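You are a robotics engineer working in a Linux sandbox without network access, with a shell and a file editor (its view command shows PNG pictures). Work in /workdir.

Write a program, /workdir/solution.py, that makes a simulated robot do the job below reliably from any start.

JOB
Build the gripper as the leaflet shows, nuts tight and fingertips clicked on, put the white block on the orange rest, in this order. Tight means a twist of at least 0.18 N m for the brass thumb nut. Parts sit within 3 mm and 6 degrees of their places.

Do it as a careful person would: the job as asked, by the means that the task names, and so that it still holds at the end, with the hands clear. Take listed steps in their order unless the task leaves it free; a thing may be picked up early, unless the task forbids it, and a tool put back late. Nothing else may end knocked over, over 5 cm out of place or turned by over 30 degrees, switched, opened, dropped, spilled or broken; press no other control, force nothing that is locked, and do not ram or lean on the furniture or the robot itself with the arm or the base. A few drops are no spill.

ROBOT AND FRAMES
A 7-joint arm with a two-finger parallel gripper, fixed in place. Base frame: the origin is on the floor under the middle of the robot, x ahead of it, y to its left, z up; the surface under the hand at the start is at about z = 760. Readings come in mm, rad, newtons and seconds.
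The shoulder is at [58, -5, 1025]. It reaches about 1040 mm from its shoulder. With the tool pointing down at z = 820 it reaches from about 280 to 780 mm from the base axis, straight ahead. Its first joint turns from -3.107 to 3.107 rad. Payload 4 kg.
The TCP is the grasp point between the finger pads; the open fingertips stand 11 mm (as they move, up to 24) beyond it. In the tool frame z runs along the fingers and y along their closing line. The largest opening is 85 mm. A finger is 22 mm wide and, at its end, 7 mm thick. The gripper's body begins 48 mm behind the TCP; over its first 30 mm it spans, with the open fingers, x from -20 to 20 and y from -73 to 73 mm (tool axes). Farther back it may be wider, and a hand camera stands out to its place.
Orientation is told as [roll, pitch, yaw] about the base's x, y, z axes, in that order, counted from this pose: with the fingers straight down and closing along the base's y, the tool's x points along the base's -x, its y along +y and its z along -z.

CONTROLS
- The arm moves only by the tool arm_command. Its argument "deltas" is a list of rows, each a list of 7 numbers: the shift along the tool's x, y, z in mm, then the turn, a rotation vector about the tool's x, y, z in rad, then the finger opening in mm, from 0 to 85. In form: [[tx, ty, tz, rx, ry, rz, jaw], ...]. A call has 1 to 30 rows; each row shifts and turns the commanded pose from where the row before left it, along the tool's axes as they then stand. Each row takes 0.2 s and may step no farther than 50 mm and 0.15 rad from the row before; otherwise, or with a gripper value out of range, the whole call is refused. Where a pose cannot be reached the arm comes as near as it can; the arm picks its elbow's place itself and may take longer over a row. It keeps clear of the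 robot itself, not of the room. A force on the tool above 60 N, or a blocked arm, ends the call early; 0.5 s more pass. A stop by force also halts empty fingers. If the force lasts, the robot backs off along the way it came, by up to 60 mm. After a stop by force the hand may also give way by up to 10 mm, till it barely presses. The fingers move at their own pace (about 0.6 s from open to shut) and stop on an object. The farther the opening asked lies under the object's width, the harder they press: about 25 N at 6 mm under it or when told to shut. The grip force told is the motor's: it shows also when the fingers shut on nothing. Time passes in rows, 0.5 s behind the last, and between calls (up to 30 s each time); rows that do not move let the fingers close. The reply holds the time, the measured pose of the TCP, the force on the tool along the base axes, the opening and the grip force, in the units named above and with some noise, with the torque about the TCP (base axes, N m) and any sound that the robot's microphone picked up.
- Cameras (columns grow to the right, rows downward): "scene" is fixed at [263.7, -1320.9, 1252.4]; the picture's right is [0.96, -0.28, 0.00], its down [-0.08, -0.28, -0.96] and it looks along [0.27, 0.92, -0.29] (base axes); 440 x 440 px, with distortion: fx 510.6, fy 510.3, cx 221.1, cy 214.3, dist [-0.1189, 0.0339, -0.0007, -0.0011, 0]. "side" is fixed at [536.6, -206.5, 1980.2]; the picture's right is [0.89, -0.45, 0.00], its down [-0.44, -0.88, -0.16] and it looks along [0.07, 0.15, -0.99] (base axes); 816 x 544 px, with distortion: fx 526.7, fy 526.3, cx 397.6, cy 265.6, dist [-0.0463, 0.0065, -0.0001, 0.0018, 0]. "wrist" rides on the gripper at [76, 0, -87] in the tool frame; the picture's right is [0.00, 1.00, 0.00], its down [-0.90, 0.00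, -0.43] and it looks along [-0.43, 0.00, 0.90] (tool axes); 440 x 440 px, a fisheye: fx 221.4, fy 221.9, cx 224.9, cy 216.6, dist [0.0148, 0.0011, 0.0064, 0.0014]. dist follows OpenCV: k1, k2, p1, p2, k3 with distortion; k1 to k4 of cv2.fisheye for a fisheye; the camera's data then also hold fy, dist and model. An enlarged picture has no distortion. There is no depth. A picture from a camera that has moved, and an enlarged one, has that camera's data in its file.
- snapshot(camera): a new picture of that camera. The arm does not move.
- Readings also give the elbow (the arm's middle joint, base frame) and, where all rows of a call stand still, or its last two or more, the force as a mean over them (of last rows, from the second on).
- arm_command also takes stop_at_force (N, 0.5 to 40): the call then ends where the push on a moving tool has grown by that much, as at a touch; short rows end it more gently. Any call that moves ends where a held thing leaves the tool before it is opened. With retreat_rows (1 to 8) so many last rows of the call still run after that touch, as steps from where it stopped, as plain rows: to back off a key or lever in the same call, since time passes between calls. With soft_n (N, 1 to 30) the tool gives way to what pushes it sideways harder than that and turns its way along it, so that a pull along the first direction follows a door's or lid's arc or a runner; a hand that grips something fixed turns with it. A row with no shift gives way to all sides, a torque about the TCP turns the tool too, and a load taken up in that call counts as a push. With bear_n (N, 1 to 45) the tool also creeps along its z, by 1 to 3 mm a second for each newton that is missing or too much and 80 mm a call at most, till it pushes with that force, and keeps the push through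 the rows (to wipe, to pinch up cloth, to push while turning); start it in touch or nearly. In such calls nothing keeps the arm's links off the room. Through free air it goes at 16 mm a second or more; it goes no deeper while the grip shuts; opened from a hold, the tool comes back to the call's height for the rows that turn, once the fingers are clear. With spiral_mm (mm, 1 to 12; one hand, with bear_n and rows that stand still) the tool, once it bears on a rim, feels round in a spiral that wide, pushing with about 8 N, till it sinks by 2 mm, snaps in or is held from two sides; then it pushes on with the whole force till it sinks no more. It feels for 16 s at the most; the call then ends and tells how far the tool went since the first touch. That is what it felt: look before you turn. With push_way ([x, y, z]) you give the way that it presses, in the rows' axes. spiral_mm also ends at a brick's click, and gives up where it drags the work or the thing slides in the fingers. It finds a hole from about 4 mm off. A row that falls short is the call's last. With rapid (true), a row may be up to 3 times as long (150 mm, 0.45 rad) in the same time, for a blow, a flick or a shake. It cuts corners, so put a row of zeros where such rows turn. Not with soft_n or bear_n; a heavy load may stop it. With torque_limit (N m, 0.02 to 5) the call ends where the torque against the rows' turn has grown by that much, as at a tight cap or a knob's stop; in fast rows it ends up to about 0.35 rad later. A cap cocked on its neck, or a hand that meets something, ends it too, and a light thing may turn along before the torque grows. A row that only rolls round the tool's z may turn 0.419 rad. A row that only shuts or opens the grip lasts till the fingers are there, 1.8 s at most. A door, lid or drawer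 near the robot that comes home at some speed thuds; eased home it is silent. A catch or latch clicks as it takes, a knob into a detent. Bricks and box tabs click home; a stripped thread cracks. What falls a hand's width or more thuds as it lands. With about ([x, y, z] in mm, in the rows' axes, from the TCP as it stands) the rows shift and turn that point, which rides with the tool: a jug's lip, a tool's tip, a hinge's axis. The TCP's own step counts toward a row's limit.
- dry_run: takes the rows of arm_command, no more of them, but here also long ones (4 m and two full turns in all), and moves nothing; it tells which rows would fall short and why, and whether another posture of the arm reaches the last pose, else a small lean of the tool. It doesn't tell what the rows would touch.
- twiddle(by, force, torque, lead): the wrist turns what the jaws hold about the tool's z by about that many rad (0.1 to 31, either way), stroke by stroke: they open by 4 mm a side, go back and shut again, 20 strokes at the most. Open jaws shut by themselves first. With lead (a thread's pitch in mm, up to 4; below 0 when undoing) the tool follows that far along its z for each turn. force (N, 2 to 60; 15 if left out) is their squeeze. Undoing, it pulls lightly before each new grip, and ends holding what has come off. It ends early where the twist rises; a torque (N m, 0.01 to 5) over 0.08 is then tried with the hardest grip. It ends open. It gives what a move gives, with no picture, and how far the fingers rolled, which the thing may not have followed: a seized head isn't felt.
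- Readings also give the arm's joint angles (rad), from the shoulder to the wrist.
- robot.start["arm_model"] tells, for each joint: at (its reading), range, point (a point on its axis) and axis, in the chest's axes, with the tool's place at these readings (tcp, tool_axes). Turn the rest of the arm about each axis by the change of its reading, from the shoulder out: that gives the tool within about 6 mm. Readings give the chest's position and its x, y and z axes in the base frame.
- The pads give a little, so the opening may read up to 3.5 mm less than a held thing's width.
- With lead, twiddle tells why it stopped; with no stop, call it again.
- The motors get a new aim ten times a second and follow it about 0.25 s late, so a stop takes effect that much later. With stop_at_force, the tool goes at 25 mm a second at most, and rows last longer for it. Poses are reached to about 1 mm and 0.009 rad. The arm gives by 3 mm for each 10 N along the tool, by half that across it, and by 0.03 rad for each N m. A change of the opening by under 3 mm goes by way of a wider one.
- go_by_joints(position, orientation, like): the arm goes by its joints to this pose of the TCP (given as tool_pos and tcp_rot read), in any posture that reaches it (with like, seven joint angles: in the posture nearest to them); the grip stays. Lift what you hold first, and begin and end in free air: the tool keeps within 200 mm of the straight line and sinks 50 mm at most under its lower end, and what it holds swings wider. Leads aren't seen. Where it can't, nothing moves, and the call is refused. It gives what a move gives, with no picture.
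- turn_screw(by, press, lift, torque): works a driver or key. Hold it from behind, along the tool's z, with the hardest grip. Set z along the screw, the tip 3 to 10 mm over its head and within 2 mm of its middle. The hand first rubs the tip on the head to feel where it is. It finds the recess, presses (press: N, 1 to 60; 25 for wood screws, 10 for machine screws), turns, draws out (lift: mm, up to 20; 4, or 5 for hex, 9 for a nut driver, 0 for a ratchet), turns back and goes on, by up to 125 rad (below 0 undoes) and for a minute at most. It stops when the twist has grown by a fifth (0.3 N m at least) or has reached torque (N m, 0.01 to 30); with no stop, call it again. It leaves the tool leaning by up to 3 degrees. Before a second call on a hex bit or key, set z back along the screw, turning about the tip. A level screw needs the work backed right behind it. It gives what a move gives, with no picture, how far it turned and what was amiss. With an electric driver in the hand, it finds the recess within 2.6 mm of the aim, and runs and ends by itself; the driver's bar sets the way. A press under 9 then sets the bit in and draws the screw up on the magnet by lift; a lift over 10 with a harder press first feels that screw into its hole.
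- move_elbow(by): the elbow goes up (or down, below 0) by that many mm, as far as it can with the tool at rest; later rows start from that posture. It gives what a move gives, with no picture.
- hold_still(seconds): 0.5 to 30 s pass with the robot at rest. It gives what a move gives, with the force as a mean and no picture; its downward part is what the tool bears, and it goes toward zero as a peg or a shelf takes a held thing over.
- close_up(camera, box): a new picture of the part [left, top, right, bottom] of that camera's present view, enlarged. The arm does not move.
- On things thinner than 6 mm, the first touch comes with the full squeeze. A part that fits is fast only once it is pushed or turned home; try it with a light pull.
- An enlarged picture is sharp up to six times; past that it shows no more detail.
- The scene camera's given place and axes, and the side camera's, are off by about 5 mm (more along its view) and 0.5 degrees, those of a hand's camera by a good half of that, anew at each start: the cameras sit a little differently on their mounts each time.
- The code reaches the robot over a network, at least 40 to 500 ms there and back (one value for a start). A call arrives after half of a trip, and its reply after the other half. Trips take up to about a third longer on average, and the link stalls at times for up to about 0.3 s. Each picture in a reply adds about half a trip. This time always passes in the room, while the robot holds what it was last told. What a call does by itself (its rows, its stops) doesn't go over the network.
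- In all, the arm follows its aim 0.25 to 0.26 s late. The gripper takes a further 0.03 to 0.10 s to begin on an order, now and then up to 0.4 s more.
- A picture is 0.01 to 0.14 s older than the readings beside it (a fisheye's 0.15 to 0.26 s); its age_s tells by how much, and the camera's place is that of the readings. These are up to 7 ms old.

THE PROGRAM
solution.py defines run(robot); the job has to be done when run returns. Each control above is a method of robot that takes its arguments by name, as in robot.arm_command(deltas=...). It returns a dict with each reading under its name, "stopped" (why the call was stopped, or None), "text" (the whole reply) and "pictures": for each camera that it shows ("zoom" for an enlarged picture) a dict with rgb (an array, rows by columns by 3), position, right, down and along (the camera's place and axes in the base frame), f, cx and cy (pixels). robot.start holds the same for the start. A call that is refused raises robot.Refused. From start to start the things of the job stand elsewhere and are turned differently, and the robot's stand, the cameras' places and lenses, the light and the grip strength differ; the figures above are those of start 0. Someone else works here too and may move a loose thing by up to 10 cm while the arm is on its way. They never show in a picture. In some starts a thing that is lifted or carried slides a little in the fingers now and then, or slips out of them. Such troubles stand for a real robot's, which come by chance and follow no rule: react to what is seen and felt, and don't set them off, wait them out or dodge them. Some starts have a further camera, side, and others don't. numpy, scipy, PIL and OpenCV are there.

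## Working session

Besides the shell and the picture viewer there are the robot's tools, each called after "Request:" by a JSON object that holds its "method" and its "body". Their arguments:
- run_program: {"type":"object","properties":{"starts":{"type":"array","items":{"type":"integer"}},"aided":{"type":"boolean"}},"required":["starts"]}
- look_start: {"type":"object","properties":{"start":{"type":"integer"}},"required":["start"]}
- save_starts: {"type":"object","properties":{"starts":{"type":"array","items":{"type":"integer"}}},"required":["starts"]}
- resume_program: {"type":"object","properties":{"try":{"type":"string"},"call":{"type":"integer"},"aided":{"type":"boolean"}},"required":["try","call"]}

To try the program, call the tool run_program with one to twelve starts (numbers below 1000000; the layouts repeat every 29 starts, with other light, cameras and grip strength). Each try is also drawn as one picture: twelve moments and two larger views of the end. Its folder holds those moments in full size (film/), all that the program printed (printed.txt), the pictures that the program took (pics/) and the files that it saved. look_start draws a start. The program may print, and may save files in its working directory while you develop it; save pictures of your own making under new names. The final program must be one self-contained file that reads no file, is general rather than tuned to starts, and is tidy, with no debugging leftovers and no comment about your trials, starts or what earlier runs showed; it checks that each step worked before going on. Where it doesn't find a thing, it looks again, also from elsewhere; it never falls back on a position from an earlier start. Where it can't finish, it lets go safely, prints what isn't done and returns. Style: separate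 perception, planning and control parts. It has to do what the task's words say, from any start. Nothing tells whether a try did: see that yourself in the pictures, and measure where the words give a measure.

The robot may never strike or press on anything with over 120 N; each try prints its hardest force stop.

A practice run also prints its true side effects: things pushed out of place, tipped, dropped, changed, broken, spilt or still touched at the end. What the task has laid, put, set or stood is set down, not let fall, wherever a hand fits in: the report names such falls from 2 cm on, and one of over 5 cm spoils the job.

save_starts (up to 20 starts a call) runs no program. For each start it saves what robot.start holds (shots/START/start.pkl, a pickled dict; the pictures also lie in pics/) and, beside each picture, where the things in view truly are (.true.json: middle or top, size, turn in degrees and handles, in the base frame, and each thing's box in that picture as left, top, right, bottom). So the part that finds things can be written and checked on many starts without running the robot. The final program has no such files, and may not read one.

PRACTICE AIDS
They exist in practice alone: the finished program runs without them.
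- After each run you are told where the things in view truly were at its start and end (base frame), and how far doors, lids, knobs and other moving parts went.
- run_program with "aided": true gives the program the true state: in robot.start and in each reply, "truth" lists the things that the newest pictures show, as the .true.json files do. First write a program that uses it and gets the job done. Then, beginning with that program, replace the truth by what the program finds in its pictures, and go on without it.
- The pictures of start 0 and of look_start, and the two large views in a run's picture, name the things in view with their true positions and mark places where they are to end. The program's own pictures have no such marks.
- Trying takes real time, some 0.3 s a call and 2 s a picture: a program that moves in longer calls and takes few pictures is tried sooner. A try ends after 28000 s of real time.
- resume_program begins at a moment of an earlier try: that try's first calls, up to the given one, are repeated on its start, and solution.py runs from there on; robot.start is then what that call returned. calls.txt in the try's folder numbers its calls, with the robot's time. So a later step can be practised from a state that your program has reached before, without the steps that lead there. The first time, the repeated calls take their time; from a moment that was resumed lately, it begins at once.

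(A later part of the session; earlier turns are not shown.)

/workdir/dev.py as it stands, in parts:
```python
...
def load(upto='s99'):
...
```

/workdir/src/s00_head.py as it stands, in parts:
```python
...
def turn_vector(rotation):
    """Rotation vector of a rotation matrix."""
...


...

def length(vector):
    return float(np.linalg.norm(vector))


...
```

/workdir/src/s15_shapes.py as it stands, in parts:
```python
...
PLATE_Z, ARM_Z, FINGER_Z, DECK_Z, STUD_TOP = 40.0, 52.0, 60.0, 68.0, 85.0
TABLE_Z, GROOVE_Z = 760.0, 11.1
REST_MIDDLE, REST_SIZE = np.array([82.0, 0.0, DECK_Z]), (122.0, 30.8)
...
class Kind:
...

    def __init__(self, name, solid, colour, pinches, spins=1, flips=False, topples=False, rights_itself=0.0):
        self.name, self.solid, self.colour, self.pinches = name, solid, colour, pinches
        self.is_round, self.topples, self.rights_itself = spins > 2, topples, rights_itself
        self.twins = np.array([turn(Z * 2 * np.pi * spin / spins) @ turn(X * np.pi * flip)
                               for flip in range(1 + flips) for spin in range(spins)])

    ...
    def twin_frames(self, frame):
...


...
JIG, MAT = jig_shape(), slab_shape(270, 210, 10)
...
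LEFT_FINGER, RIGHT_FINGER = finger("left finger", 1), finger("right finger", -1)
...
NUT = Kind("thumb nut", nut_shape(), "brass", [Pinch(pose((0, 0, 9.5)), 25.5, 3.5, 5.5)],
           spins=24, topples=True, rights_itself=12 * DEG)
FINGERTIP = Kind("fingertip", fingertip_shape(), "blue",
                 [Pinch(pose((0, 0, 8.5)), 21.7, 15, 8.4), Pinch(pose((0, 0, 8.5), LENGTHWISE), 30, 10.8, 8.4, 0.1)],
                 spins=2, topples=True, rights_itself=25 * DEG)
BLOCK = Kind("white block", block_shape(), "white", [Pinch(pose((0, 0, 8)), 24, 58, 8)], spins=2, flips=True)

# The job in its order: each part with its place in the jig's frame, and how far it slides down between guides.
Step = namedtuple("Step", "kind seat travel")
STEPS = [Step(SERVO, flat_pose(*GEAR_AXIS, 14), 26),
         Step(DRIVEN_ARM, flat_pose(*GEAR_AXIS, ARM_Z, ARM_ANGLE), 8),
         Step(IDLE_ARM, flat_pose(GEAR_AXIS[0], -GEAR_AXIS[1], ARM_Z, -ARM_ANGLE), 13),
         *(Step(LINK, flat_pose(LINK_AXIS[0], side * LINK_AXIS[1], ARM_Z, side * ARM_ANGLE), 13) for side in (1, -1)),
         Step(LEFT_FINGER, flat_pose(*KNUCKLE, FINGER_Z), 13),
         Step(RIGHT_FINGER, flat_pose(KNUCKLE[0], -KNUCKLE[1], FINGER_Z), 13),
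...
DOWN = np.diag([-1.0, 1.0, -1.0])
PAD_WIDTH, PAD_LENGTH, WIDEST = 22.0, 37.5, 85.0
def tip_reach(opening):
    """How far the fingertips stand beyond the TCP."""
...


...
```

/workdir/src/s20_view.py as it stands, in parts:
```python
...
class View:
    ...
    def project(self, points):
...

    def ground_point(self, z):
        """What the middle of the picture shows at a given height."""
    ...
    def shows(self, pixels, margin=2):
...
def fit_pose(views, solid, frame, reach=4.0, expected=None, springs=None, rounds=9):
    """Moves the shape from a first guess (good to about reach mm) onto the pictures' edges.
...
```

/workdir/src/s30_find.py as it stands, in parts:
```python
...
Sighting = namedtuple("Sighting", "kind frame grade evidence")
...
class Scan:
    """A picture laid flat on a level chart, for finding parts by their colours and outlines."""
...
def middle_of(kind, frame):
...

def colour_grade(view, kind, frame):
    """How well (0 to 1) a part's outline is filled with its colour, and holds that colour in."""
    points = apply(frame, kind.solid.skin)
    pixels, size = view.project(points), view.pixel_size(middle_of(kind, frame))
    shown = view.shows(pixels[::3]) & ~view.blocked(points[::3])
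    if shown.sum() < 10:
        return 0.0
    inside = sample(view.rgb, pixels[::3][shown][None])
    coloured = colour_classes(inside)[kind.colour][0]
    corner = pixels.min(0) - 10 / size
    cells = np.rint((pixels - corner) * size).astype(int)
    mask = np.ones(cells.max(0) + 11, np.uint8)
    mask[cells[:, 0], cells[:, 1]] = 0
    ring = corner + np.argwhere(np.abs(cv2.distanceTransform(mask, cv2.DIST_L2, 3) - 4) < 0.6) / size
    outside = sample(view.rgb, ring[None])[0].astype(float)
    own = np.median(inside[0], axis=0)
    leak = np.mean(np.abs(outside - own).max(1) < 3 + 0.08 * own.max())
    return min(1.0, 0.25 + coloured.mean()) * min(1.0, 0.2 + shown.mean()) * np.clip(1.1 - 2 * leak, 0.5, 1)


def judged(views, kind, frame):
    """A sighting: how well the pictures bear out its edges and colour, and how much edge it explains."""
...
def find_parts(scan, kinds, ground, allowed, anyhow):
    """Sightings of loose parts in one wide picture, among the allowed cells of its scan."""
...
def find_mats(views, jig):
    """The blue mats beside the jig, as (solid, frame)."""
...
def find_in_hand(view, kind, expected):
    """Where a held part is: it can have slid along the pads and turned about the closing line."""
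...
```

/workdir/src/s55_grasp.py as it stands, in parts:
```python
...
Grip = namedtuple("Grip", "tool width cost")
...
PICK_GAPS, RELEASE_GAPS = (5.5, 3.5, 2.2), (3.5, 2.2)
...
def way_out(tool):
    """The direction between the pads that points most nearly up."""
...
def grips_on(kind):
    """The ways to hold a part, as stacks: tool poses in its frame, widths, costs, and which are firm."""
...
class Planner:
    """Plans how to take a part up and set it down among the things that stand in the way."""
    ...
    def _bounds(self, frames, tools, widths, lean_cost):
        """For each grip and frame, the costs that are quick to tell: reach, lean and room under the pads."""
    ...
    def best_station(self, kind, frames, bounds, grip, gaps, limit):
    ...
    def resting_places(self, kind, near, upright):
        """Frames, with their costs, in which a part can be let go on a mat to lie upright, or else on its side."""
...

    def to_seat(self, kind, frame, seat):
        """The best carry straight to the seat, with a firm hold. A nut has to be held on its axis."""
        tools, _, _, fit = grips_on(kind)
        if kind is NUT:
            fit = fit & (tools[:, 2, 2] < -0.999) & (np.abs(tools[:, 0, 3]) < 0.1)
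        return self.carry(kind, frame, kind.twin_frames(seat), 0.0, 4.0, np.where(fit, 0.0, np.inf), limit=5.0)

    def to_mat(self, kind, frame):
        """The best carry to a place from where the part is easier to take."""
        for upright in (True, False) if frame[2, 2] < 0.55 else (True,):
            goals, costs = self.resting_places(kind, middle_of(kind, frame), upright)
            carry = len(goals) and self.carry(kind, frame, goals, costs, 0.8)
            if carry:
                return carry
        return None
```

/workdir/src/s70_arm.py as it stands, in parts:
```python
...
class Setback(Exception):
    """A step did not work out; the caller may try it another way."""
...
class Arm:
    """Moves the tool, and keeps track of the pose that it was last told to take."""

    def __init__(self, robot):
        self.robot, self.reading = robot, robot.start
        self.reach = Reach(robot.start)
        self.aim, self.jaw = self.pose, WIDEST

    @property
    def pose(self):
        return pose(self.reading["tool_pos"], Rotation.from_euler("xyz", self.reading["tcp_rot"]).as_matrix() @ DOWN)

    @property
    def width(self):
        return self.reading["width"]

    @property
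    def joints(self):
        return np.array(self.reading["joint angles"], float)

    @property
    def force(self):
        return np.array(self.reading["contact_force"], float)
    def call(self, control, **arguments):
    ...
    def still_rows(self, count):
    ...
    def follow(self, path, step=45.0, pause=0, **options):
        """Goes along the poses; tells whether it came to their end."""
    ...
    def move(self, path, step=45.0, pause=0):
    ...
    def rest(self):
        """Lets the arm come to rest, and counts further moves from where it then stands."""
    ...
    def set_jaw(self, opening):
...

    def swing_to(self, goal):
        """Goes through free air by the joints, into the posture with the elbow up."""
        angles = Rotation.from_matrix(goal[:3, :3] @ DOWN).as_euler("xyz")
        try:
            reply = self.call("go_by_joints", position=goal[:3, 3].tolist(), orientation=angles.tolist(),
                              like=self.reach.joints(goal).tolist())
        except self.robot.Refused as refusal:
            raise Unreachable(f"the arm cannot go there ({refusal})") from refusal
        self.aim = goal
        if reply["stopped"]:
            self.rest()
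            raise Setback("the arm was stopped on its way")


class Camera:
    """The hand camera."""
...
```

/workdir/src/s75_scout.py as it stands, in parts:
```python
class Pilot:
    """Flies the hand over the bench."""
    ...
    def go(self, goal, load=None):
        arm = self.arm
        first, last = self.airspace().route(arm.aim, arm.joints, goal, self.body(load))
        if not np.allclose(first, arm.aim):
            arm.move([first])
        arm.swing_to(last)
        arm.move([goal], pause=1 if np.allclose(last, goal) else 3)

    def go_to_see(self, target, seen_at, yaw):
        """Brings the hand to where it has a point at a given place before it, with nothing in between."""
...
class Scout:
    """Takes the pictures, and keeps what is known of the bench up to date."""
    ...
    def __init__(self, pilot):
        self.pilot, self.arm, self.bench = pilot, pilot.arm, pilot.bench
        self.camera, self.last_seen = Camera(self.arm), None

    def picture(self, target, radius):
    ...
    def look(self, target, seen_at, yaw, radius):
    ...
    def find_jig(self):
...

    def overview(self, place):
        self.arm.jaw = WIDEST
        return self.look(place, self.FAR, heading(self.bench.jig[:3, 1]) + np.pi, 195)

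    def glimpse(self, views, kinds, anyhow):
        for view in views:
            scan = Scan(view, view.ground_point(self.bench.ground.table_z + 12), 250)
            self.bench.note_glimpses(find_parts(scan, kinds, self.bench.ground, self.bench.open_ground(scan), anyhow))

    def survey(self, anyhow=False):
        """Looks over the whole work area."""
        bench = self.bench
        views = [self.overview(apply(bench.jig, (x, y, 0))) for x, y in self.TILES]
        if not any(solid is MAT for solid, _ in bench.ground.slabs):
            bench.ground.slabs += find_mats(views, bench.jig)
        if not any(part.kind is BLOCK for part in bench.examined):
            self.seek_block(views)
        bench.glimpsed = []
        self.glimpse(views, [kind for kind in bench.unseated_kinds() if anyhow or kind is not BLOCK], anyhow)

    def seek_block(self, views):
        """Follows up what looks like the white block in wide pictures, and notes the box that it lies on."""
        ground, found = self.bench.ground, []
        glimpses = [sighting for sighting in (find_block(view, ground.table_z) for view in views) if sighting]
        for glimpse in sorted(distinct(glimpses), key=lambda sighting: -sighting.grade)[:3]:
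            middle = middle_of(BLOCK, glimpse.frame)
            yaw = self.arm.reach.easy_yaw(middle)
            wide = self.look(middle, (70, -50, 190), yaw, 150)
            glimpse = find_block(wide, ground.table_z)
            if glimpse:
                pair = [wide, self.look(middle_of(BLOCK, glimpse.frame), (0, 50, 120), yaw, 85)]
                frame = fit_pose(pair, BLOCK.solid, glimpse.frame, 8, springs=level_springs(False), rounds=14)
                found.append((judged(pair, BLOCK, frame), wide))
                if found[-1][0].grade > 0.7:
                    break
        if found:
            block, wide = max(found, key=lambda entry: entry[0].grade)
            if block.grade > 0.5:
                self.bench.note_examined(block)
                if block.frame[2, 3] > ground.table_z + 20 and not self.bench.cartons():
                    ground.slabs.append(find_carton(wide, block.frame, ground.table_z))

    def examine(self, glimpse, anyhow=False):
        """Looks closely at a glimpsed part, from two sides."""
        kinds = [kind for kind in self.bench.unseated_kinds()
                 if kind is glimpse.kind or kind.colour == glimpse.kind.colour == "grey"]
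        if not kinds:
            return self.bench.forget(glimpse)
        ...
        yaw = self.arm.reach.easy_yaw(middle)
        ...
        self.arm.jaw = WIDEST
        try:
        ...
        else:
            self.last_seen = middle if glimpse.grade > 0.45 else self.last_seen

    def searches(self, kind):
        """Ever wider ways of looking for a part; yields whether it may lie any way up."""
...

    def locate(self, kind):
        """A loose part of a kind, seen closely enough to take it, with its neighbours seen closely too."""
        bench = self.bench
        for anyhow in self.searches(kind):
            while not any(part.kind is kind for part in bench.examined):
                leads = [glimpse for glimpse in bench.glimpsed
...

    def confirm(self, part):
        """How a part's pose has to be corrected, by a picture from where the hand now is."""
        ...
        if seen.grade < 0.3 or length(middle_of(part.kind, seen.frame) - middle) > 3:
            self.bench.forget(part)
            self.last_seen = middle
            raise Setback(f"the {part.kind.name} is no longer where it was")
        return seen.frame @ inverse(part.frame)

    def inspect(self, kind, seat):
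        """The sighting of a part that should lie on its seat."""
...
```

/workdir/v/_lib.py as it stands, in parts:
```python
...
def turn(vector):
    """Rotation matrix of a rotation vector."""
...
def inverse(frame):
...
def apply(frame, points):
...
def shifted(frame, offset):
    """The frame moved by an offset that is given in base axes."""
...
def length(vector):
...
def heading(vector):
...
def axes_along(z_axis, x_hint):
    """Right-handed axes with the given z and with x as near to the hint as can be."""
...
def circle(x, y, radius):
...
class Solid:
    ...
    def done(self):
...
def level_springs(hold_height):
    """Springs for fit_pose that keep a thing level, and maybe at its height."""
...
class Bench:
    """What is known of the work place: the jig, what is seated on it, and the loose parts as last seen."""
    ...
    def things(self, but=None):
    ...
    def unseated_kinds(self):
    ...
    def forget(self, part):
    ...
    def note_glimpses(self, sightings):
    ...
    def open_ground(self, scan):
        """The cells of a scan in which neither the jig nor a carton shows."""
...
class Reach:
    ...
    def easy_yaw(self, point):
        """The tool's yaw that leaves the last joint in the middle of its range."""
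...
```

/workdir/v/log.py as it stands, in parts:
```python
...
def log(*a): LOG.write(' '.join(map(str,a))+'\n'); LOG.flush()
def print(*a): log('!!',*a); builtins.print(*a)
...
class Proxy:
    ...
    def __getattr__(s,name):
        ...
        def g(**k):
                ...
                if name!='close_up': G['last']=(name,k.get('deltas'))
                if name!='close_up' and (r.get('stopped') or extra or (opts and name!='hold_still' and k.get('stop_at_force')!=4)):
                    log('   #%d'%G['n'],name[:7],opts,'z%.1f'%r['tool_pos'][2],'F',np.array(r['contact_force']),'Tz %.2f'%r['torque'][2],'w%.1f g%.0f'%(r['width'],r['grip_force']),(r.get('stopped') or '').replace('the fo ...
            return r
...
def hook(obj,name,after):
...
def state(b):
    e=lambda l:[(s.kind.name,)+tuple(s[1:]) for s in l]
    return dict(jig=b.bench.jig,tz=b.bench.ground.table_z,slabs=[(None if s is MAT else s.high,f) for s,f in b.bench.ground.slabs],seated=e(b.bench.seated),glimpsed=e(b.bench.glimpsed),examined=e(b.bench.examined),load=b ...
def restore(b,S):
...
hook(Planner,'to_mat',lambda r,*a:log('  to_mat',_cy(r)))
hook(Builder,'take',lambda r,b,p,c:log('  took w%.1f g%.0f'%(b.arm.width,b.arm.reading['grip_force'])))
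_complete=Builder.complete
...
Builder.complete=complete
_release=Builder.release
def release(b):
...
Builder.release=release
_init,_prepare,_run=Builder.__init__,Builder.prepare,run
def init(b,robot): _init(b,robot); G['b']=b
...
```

```bash
cd /workdir && grep -h "FORCE\|force on the tool changed" runs/016_start27/log.txt | head -1 | cut -c1-400; python - <<'EOF'
p='src/s15_shapes.py'; s=open(p).read()
s=s.replace('''    def __init__(self, name, solid, colour, pinches, spins=1, flips=False, topples=False, rights_itself=0.0):
        self.name, self.solid, self.colour, self.pinches = name, solid, colour, pinches
''','''    def __init__(self, name, solid, colour, pinches, spins=1, flips=False, topples=False, rights_itself=0.0,
                 squeeze=16.0):
        self.name, self.solid, self.colour, self.pinches, self.squeeze = name, solid, colour, pinches, squeeze
''')
s=s.replace('''spins=2, flips=True)

# The job''','''spins=2, flips=True,
             squeeze=4.5)

# The job''')
s=s.replace("TABLE_Z, GROOVE_Z = 760.0, 11.1","TABLE_Z, GROOVE_Z, THREAD_LENGTH, TIGHT = 760.0, 11.1, 6.5, 0.26")
open(p,'w').write(s)

p='src/s55_grasp.py'; s=open(p).read()
a=s.index("    def to_seat(")
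s=s[:a]+'''    def to_seat(self, kind, frame, seat):
        """The best carry straight to the seat, with a firm hold."""
        unfit = np.where(grips_on(kind)[3], 0.0, np.inf)
        return self.carry(kind, frame, kind.twin_frames(seat), 0.0, 4.0, unfit, limit=5.0)

    def to_mat(self, kind, frame):
        """The best carry to a place from where the part is easier to take."""
        for upright in (True, False) if frame[2, 2] < 0.55 else (True,):
            goals, costs = self.resting_places(kind, middle_of(kind, frame), upright)
            carry = len(goals) and self.carry(kind, frame, goals, costs, 0.8)
            if carry:
                return carry
        return None

    def put_down(self, kind, grip, goals, costs=0.0):
        """The best of the goals for a part that is in the hand already, or None."""
        bounds = self._bounds(goals, grip.tool[None], np.array([grip.width]), 0.8)[0] + costs
        return self.best_station(kind, goals, bounds, grip, RELEASE_GAPS, np.inf)
'''
open(p,'w').write(s)

p='src/s75_scout.py'; s=open(p).read()
s=s.replace('''        arm.move([goal], pause=1 if np.allclose(last, goal) else 3)
''','''        if np.allclose(last, goal):
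            arm.move([goal], pause=1)
        elif not arm.follow([goal], step=5.0, pause=2, stop_at_force=6):
            arm.move([last], step=10.0)
            raise Setback("the hand met something on its way down")
''')
s=s.replace("self.camera, self.last_seen = Camera(self.arm), None","self.camera = Camera(self.arm)")
a=s.index("    def overview("); b=s.index("    def seek_block(")
s=s[:a]+'''    def overview(self, place):
        self.arm.jaw = WIDEST
        place = np.r_[place[:2], self.bench.ground.table_z]
        return self.look(place, self.FAR, heading(self.bench.jig[:3, 1]) + np.pi, 195)

    def glimpse(self, views, anyhow=False):
        """Renews what is known of the loose parts in wide pictures."""
        bench = self.bench
        kinds = [kind for kind in bench.unseated_kinds() if anyhow or kind is not BLOCK]
        for part in bench.glimpsed + bench.examined:
            if part.kind in kinds and any(view.shows(view.project(part.frame[:3, 3]), 40) for view in views):
                bench.forget(part)
        for view in views:
            scan = Scan(view, view.ground_point(bench.ground.table_z + 12), 250)
            bench.note_glimpses(find_parts(scan, kinds, bench.ground, bench.open_ground(scan), anyhow))

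    def survey(self, anyhow=False):
        """Looks over the whole work area."""
        bench = self.bench
        views = [self.overview(apply(bench.jig, (x, y, 0))) for x, y in self.TILES]
        if not any(solid is MAT for solid, _ in bench.ground.slabs):
            bench.ground.slabs += find_mats(views, bench.jig)
        if not any(part.kind is BLOCK for part in bench.examined):
            self.seek_block(views)
        self.glimpse(views, anyhow)

'''+s[b:]
a=s.index("        else:\n            self.last_seen = middle if"); b=s.index("    def locate(")
s=s[:a]+"\n"+s[b:]
s=s.replace('''        for anyhow in self.searches(kind):
''','''        for search, anyhow in enumerate((False, False, True)):
            if search:
                self.survey(anyhow)
''')
s=s.replace('''            self.bench.forget(part)
            self.last_seen = middle
            raise Setback(f"the {part.kind.name} is no longer where it was")''','''            raise Setback("it is no longer where it was seen")''')
a=s.index("    def inspect(")
s=s[:a]+'''    def in_hand(self, load):
        """The load, with its pose in the tool's frame as a picture shows it."""
        kind = load.kind
        view = self.picture(middle_of(kind, self.arm.pose @ load.in_tool), kind.solid.radius + 10)
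        return load._replace(in_tool=inverse(view.tool) @ find_in_hand(view, kind, view.tool @ load.in_tool).frame)

    def inspect(self, kind, seat):
        """The sighting of a part that should lie on its seat."""
        view = self.picture(middle_of(kind, seat), kind.solid.radius + 15)
        return judged([view], kind, fit_pose([view], kind.solid, seat, 2.5, springs=level_springs(True)))
'''
open(p,'w').write(s)
EOF
cat > src/s80_build.py <<'EOF'


# A part in the hand: its pose in the tool's frame, its width there, and how far the fingers open to let it go.
Load = namedtuple("Load", "kind in_tool width opening")


class Handler:
    """Takes parts up, lowers them onto their places and lets them go."""

    APPROACH = 30.0

    def __init__(self, scout):
        self.scout, self.pilot, self.arm, self.bench = scout, scout.pilot, scout.arm, scout.bench
        self.load, self.failed_tools = None, []

    def planner(self, but=None):
        return Planner(self.arm.reach, self.bench.ground, self.bench.things(but), self.failed_tools)

    def held_pose(self):
        return self.arm.pose @ self.load.in_tool

    def tool_for(self, goal):
        return goal @ inverse(self.load.in_tool)

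    def check_hold(self):
        if not self.arm.is_gripping:
            self.load = None
            raise Setback("it slipped out of the fingers")

    def withdraw(self):
        self.arm.move([shifted(self.arm.aim, self.APPROACH * way_out(self.arm.aim))], step=10)

    def take(self, part, carry):
        arm, grip = self.arm, carry.grip
        try:
            self.close_on(part, grip, carry.start)
            self.bench.forget(part)
            self.load = Load(part.kind, inverse(grip.tool), grip.width, carry.end.opening)
            arm.move([shifted(arm.aim, 4 * Z)], step=2)
            arm.move([shifted(arm.aim, self.APPROACH * Z)], step=10)
            self.check_hold()
        except Setback:
            if self.load is None:
                self.bench.forget(part)
                self.scout.glimpse([self.scout.overview(middle_of(part.kind, part.frame))])
            raise

    def close_on(self, part, grip, station):
        arm, tool = self.arm, station.frame @ grip.tool
        arm.jaw = station.opening
        self.pilot.go(shifted(tool, self.APPROACH * way_out(tool)))
        tool = self.scout.confirm(part) @ tool
        if arm.follow([shifted(tool, self.APPROACH * way_out(tool)), tool], step=2.5, stop_at_force=4):
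            arm.set_jaw(max(grip.width - part.kind.squeeze, 1.0))
            if arm.is_gripping and -4 < arm.width - grip.width < 1.5:
                return
            arm.set_jaw(max(station.opening, arm.width + 4))
        self.failed_tools.append(tool)
        self.withdraw()
        raise Setback("the fingers did not get a good hold of it")

    def hover(self, goal, height):
        """Brings the held part over a goal, and looks how it sits in the hand."""
        self.pilot.go(shifted(self.tool_for(goal), height * Z), self.load)
        self.check_hold()
        self.load = self.scout.in_hand(self.load)

    def let_go(self):
        self.arm.set_jaw(self.load.opening)
        self.load = None
        self.withdraw()

    def lay_down(self, goal):
        self.hover(goal, 20)
        tool = self.tool_for(goal)
        self.arm.follow([shifted(tool, 20 * Z), shifted(tool, 5 * Z)], step=4, stop_at_force=3)
        self.arm.follow([shifted(tool, -4 * Z)], step=1.0, stop_at_force=2.5)
        laid = Sighting(self.load.kind, self.held_pose(), 1.0, 1e3)
        self.let_go()
        self.bench.note_glimpses([laid])

    def put_aside(self):
        """Lays the held part on a mat, whichever way up that can be done."""
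        kind, planner = self.load.kind, self.planner()
        grip = Grip(inverse(self.load.in_tool), self.load.width, 0.0)
        for upright in (True, False):
            station = planner.put_down(kind, grip, *planner.resting_places(kind, self.arm.aim[:3, 3], upright))
            if station:
                self.load = self.load._replace(opening=station.opening)
                return self.lay_down(station.frame)
        raise Setback("there is no place to put it down")

    def steer_to(self, tool):
        """Goes to a pose, and trims away what the readings show to be left of the way."""
        arm = self.arm
        self.arm.follow([tool], step=3, pause=1, stop_at_force=5)
        for _ in range(3):
            miss = (tool[:3, 3] - arm.pose[:3, 3]) * (1, 1, 0)
            if length(miss) < 0.45:
                break
            arm.move([shifted(arm.aim, 0.8 * miss)], pause=1)

    def slide_down(self, goal):
        """Lowers the held part till it bears at the goal's height, giving way to its guides. Tells whether it did."""
        arm = self.arm

        def height():
            return arm.pose[2, 3] - self.tool_for(goal)[2, 3]

        for _ in range(6):
            arm.follow([shifted(arm.aim, -Z * (height() + 1.3))], step=1.2, stop_at_force=5)
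            stuck_at = height()
            if stuck_at < 1.0:
                return True
            for _ in range(4):
                force = arm.mean_force()
                arm.move([shifted(arm.aim, force * (0.15, 0.15, 0) - Z * np.clip(0.3 * (7 - force[2]), -1, 1.5))])
                if height() < max(stuck_at - 1.5, 1.0):
                    break
            else:
                return stuck_at < 1.8
        return False

    def insert(self, goal, travel):
        """Slides the held part down its guides to the goal."""
        arm, kind = self.arm, self.load.kind
        for offset in [(0, 0), (0, 0)] + circle(0, 0, 1.1)[::6]:
            self.hover(goal, travel + 14)
            grip = Grip(inverse(self.load.in_tool), self.load.width, 0.0)
            station = self.planner().put_down(kind, grip, goal[None])
            if station is None:
                raise Setback("it has shifted too far in the fingers")
            self.load = self.load._replace(opening=station.opening)
            self.steer_to(shifted(self.tool_for(goal), np.r_[offset, travel + 1.5]))
            if self.slide_down(goal):
                self.check_hold()
                self.load = self.scout.in_hand(self.load)
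                if misfit(kind, self.held_pose(), goal) < 3.0:
                    return
            arm.move([shifted(arm.aim, Z * (self.tool_for(goal)[2, 3] + travel + 14 - arm.aim[2, 3]))], step=4)
        raise Setback("it does not go onto its place")

    def click_on(self, goal):
        """Presses a fingertip home, then leaves it where its finger is at ease."""
        arm, tool = self.arm, self.tool_for(goal)
        for depth in (4, 7, 10, 13, 16, 20):
            arm.move([shifted(arm.aim, Z * (tool[2, 3] - depth - arm.aim[2, 3]))], step=1.0)
            if "snap" in arm.reading.get("heard", ""):
                break
        else:
            arm.move([shifted(tool, 25 * Z)], step=3)
            raise Setback("it did not click")
        arm.move([shifted(arm.aim, Z * (tool[2, 3] - 0.5 - arm.aim[2, 3]))], step=3)

    def tighten(self, seat):
        """Runs down the nut that stands on a stud, and tightens it."""
        arm, width = self.arm, NUT.pinches[0].width
        tool = pose(seat[:3, 3] + Z * (THREAD_LENGTH + 3.5 + tip_reach(width)),
                    turn(Z * arm.reach.easy_yaw(seat[:3, 3])) @ DOWN)
        arm.jaw = width + 10
        self.pilot.go(shifted(tool, 25 * Z))
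        if not arm.follow([tool], step=2.5, stop_at_force=4):
            self.withdraw()
            raise Setback("the fingers did not get round it")
        for _ in range(6):
            reply = arm.twiddle()
            if "rose to the torque" in (reply["stopped"] or ""):
                self.withdraw()
                return
        self.withdraw()
        raise Setback("it did not come tight")


class Builder:
    """Works through the steps of the leaflet."""

    ATTEMPTS = 9

    def __init__(self, robot):
        self.arm, self.bench = Arm(robot), Bench()
        self.pilot = Pilot(self.arm, self.bench)
        self.scout = Scout(self.pilot)
        self.handler = Handler(self.scout)

    def prepare(self):
        self.scout.find_jig()
        self.scout.survey()

    def build(self):
        while len(self.bench.seated) < len(STEPS):
            self.complete(STEPS[len(self.bench.seated)])

    def complete(self, step):
        handler, moves = self.handler, 0
        handler.failed_tools = []
        for _ in range(self.ATTEMPTS):
            try:
                if handler.load:
                    handler.put_aside()
                seat = self.seat_for(step)
                part = self.scout.locate(step.kind)
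                planner = handler.planner(but=part)
                carry = planner.to_seat(part.kind, part.frame, seat)
                detour = planner.to_mat(part.kind, part.frame) if carry is None or carry.cost > 2.2 + moves else None
                if detour and (carry is None or detour.cost < carry.cost + 0.5):
                    moves += 1
                    handler.take(part, detour)
                    handler.lay_down(detour.end.frame)
                elif carry:
                    handler.take(part, carry)
                    self.fit(step, carry.end.frame, seat)
                    return
                else:
                    self.bench.forget(part)
                    raise Setback("it cannot be taken as it lies")
            except Setback as setback:
                print(f"{step.kind.name}: {setback}")
        raise Setback(f"the {step.kind.name} could not be fitted")

    def seat_for(self, step):
        """The step's seat. A fingertip's follows its finger, which has some play."""
        bench = self.bench
        if step.kind is not FINGERTIP:
            return bench.jig @ step.seat
        kind = LEFT_FINGER if step.seat[1, 3] > 0 else RIGHT_FINGER
        number = [earlier.kind for earlier in STEPS].index(kind)
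        frame = bench.seated[number].frame
        self.pilot.go_to_see(middle_of(kind, frame), np.array((60.0, 0, 60)), self.arm.reach.easy_yaw(frame[:3, 3]))
        bench.seated[number] = self.scout.inspect(kind, frame)
        return bench.seated[number].frame @ inverse(STEPS[number].seat) @ step.seat

    def fit(self, step, goal, seat):
        arm, handler = self.arm, self.handler
        short = {NUT: THREAD_LENGTH, FINGERTIP: 5.0}.get(step.kind, 0.0)
        handler.insert(shifted(goal, short * Z), step.travel - short)
        if step.kind is FINGERTIP:
            handler.click_on(goal)
        handler.let_go()
        if step.kind is NUT:
            handler.tighten(seat)
        arm.jaw = max(arm.jaw, 60)
        arm.move([shifted(arm.aim, 15 * Z)], pause=3)
        self.bench.seated.append(self.scout.inspect(step.kind, seat))
EOF
python - <<'EOF'
p='/workdir/src/s70_arm.py'; s=open(p).read()
s=s.replace('''    @property
    def force(self):
        return np.array(self.reading["contact_force"], float)
''','''    @property
    def is_gripping(self):
        return self.reading["grip_force"] > 3.5 and self.width > 2

    def mean_force(self):
        return np.array(self.call("arm_command", deltas=self.still_rows(2))["mean force"], float)
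''')
s=s.replace('''    def swing_to(''','''    def twiddle(self):
        """Turns a nut on for a while, and ends with the fingers open."""
        reply = self.call("twiddle", by=31, force=15, torque=TIGHT, lead=1.0)
        self.jaw = self.width
        self.rest()
        return reply

    def swing_to(''')
open(p,'w').write(s)
p='/workdir/src/s30_find.py'; s=open(p).read()
s=s.replace('''def colour_grade(''','''def misfit(kind, frame, goal):
    """How far a part's farthest corner is from where it should be."""
    corners = kind.solid.corners
    return min(np.linalg.norm(apply(twin, corners) - apply(goal, corners), axis=1).max()
               for twin in (kind.twin_frames(frame) if not kind.is_round else [squared_up(frame, goal)]))


def squared_up(frame, goal):
    """The frame of a round part, turned about its own axis to match another."""
    return pose(frame[:3, 3], axes_along(frame[:3, 2], goal[:3, 0]))


def colour_grade(''')
open(p,'w').write(s)
p='/workdir/v/log.py'; s=open(p).read()
s=s.replace("load=b.load and e([b.load])[0]","load=b.handler.load and e([b.handler.load])[0]")
s=s.replace("hook(Builder,'take'","hook(Handler,'take'")
s=s.replace("k.get('stop_at_force')!=4)","'stop_at_force' not in k)")
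a=s.index("_release=Builder.release"); b=s.index("_init,_prepare")
s=s[:a]+'''hook(Handler,'slide_down',lambda r,h,goal:log('  slide',r,h.arm.pose[:3,3]-h.tool_for(goal)[:3,3],'F',np.array(h.arm.reading['contact_force'])))
hook(Handler,'steer_to',lambda r,h,t:log('  steer',h.arm.pose[:3,3]-t[:3,3]))
hook(Arm,'mean_force',lambda r,a:log('    F',r,'z%.1f'%a.pose[2,3]))
hook(Handler,'click_on',lambda r,h,g:log('  clicked',h.arm.pose[:3,3]-h.tool_for(g)[:3,3]))
hook(g_,'misfit',lambda r,*a:log('  misfit %.1f'%r))
if os.path.exists('/workdir/v/NONUT'):
    def tw(a):
        a.call('twiddle',by=1.0,force=15,lead=1.0); a.jaw=a.width; a.rest(); return dict(stopped='rose to the torque')
    Arm.twiddle=tw
'''+s[b:]
s=s.replace(".replace('the force on the tool changed by as much as was asked; the commanded pose now lies on the ro','FORCE')[:(30 if 'stop_at_force' in k else 300)]",".replace('the force on the tool changed by as much as was asked','FORCE')[:(24 if 'stop_at_force' in k else 300)]")
open(p,'w').write(s)
EOF
touch v/NONUT; ./mk v/log.py
```

```text
   #22 arm_com {'stop_at_force': 3} z852.0 F [-0.5  0.4  0.8] Tz 0.00 w0.0 g20 stopped in row 5: the force on the tool changed by as much as was asked; the commanded pose now lies on the ro {"joints allow a turn about the tool's z of": [4.189, -4.014], 'stopped in row 5': "the force on the tool changed by as much as was asked; the commanded pose now lies on the row's line, as far along as the tool
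2315 solution.py
```

```bash
cd /workdir && python - <<'EOF'
p='/workdir/src/s70_arm.py'; s=open(p).read()
s=s.replace('''                self.rest()
                return False
''','''                start = self.aim
                self.rest()
                if "as much as was asked" in (reply["stopped"] or ""):
                    self.aim = nearest_on_path([start, *path], self.aim[:3, 3])
                return False
''')
open(p,'w').write(s)
p='/workdir/src/s00_head.py'; s=open(p).read()
s=s.replace('''def length(vector):''','''def nearest_on_path(path, point):
    """The pose on a path of straight legs that is nearest to a point."""
    poses = []
    for start, end in zip(path, path[1:]):
        leg = end[:3, 3] - start[:3, 3]
        share = np.clip((point - start[:3, 3]) @ leg / max(leg @ leg, 1e-9), 0, 1)
        poses.append(start @ pose(share * leg @ start[:3, :3], turn(share * turn_vector(inverse(start) @ end))))
    return min(poses, key=lambda frame: length(frame[:3, 3] - point))


def length(vector):''')
open(p,'w').write(s)
EOF
./mk v/log.py
```

```text
2328 solution.py
```

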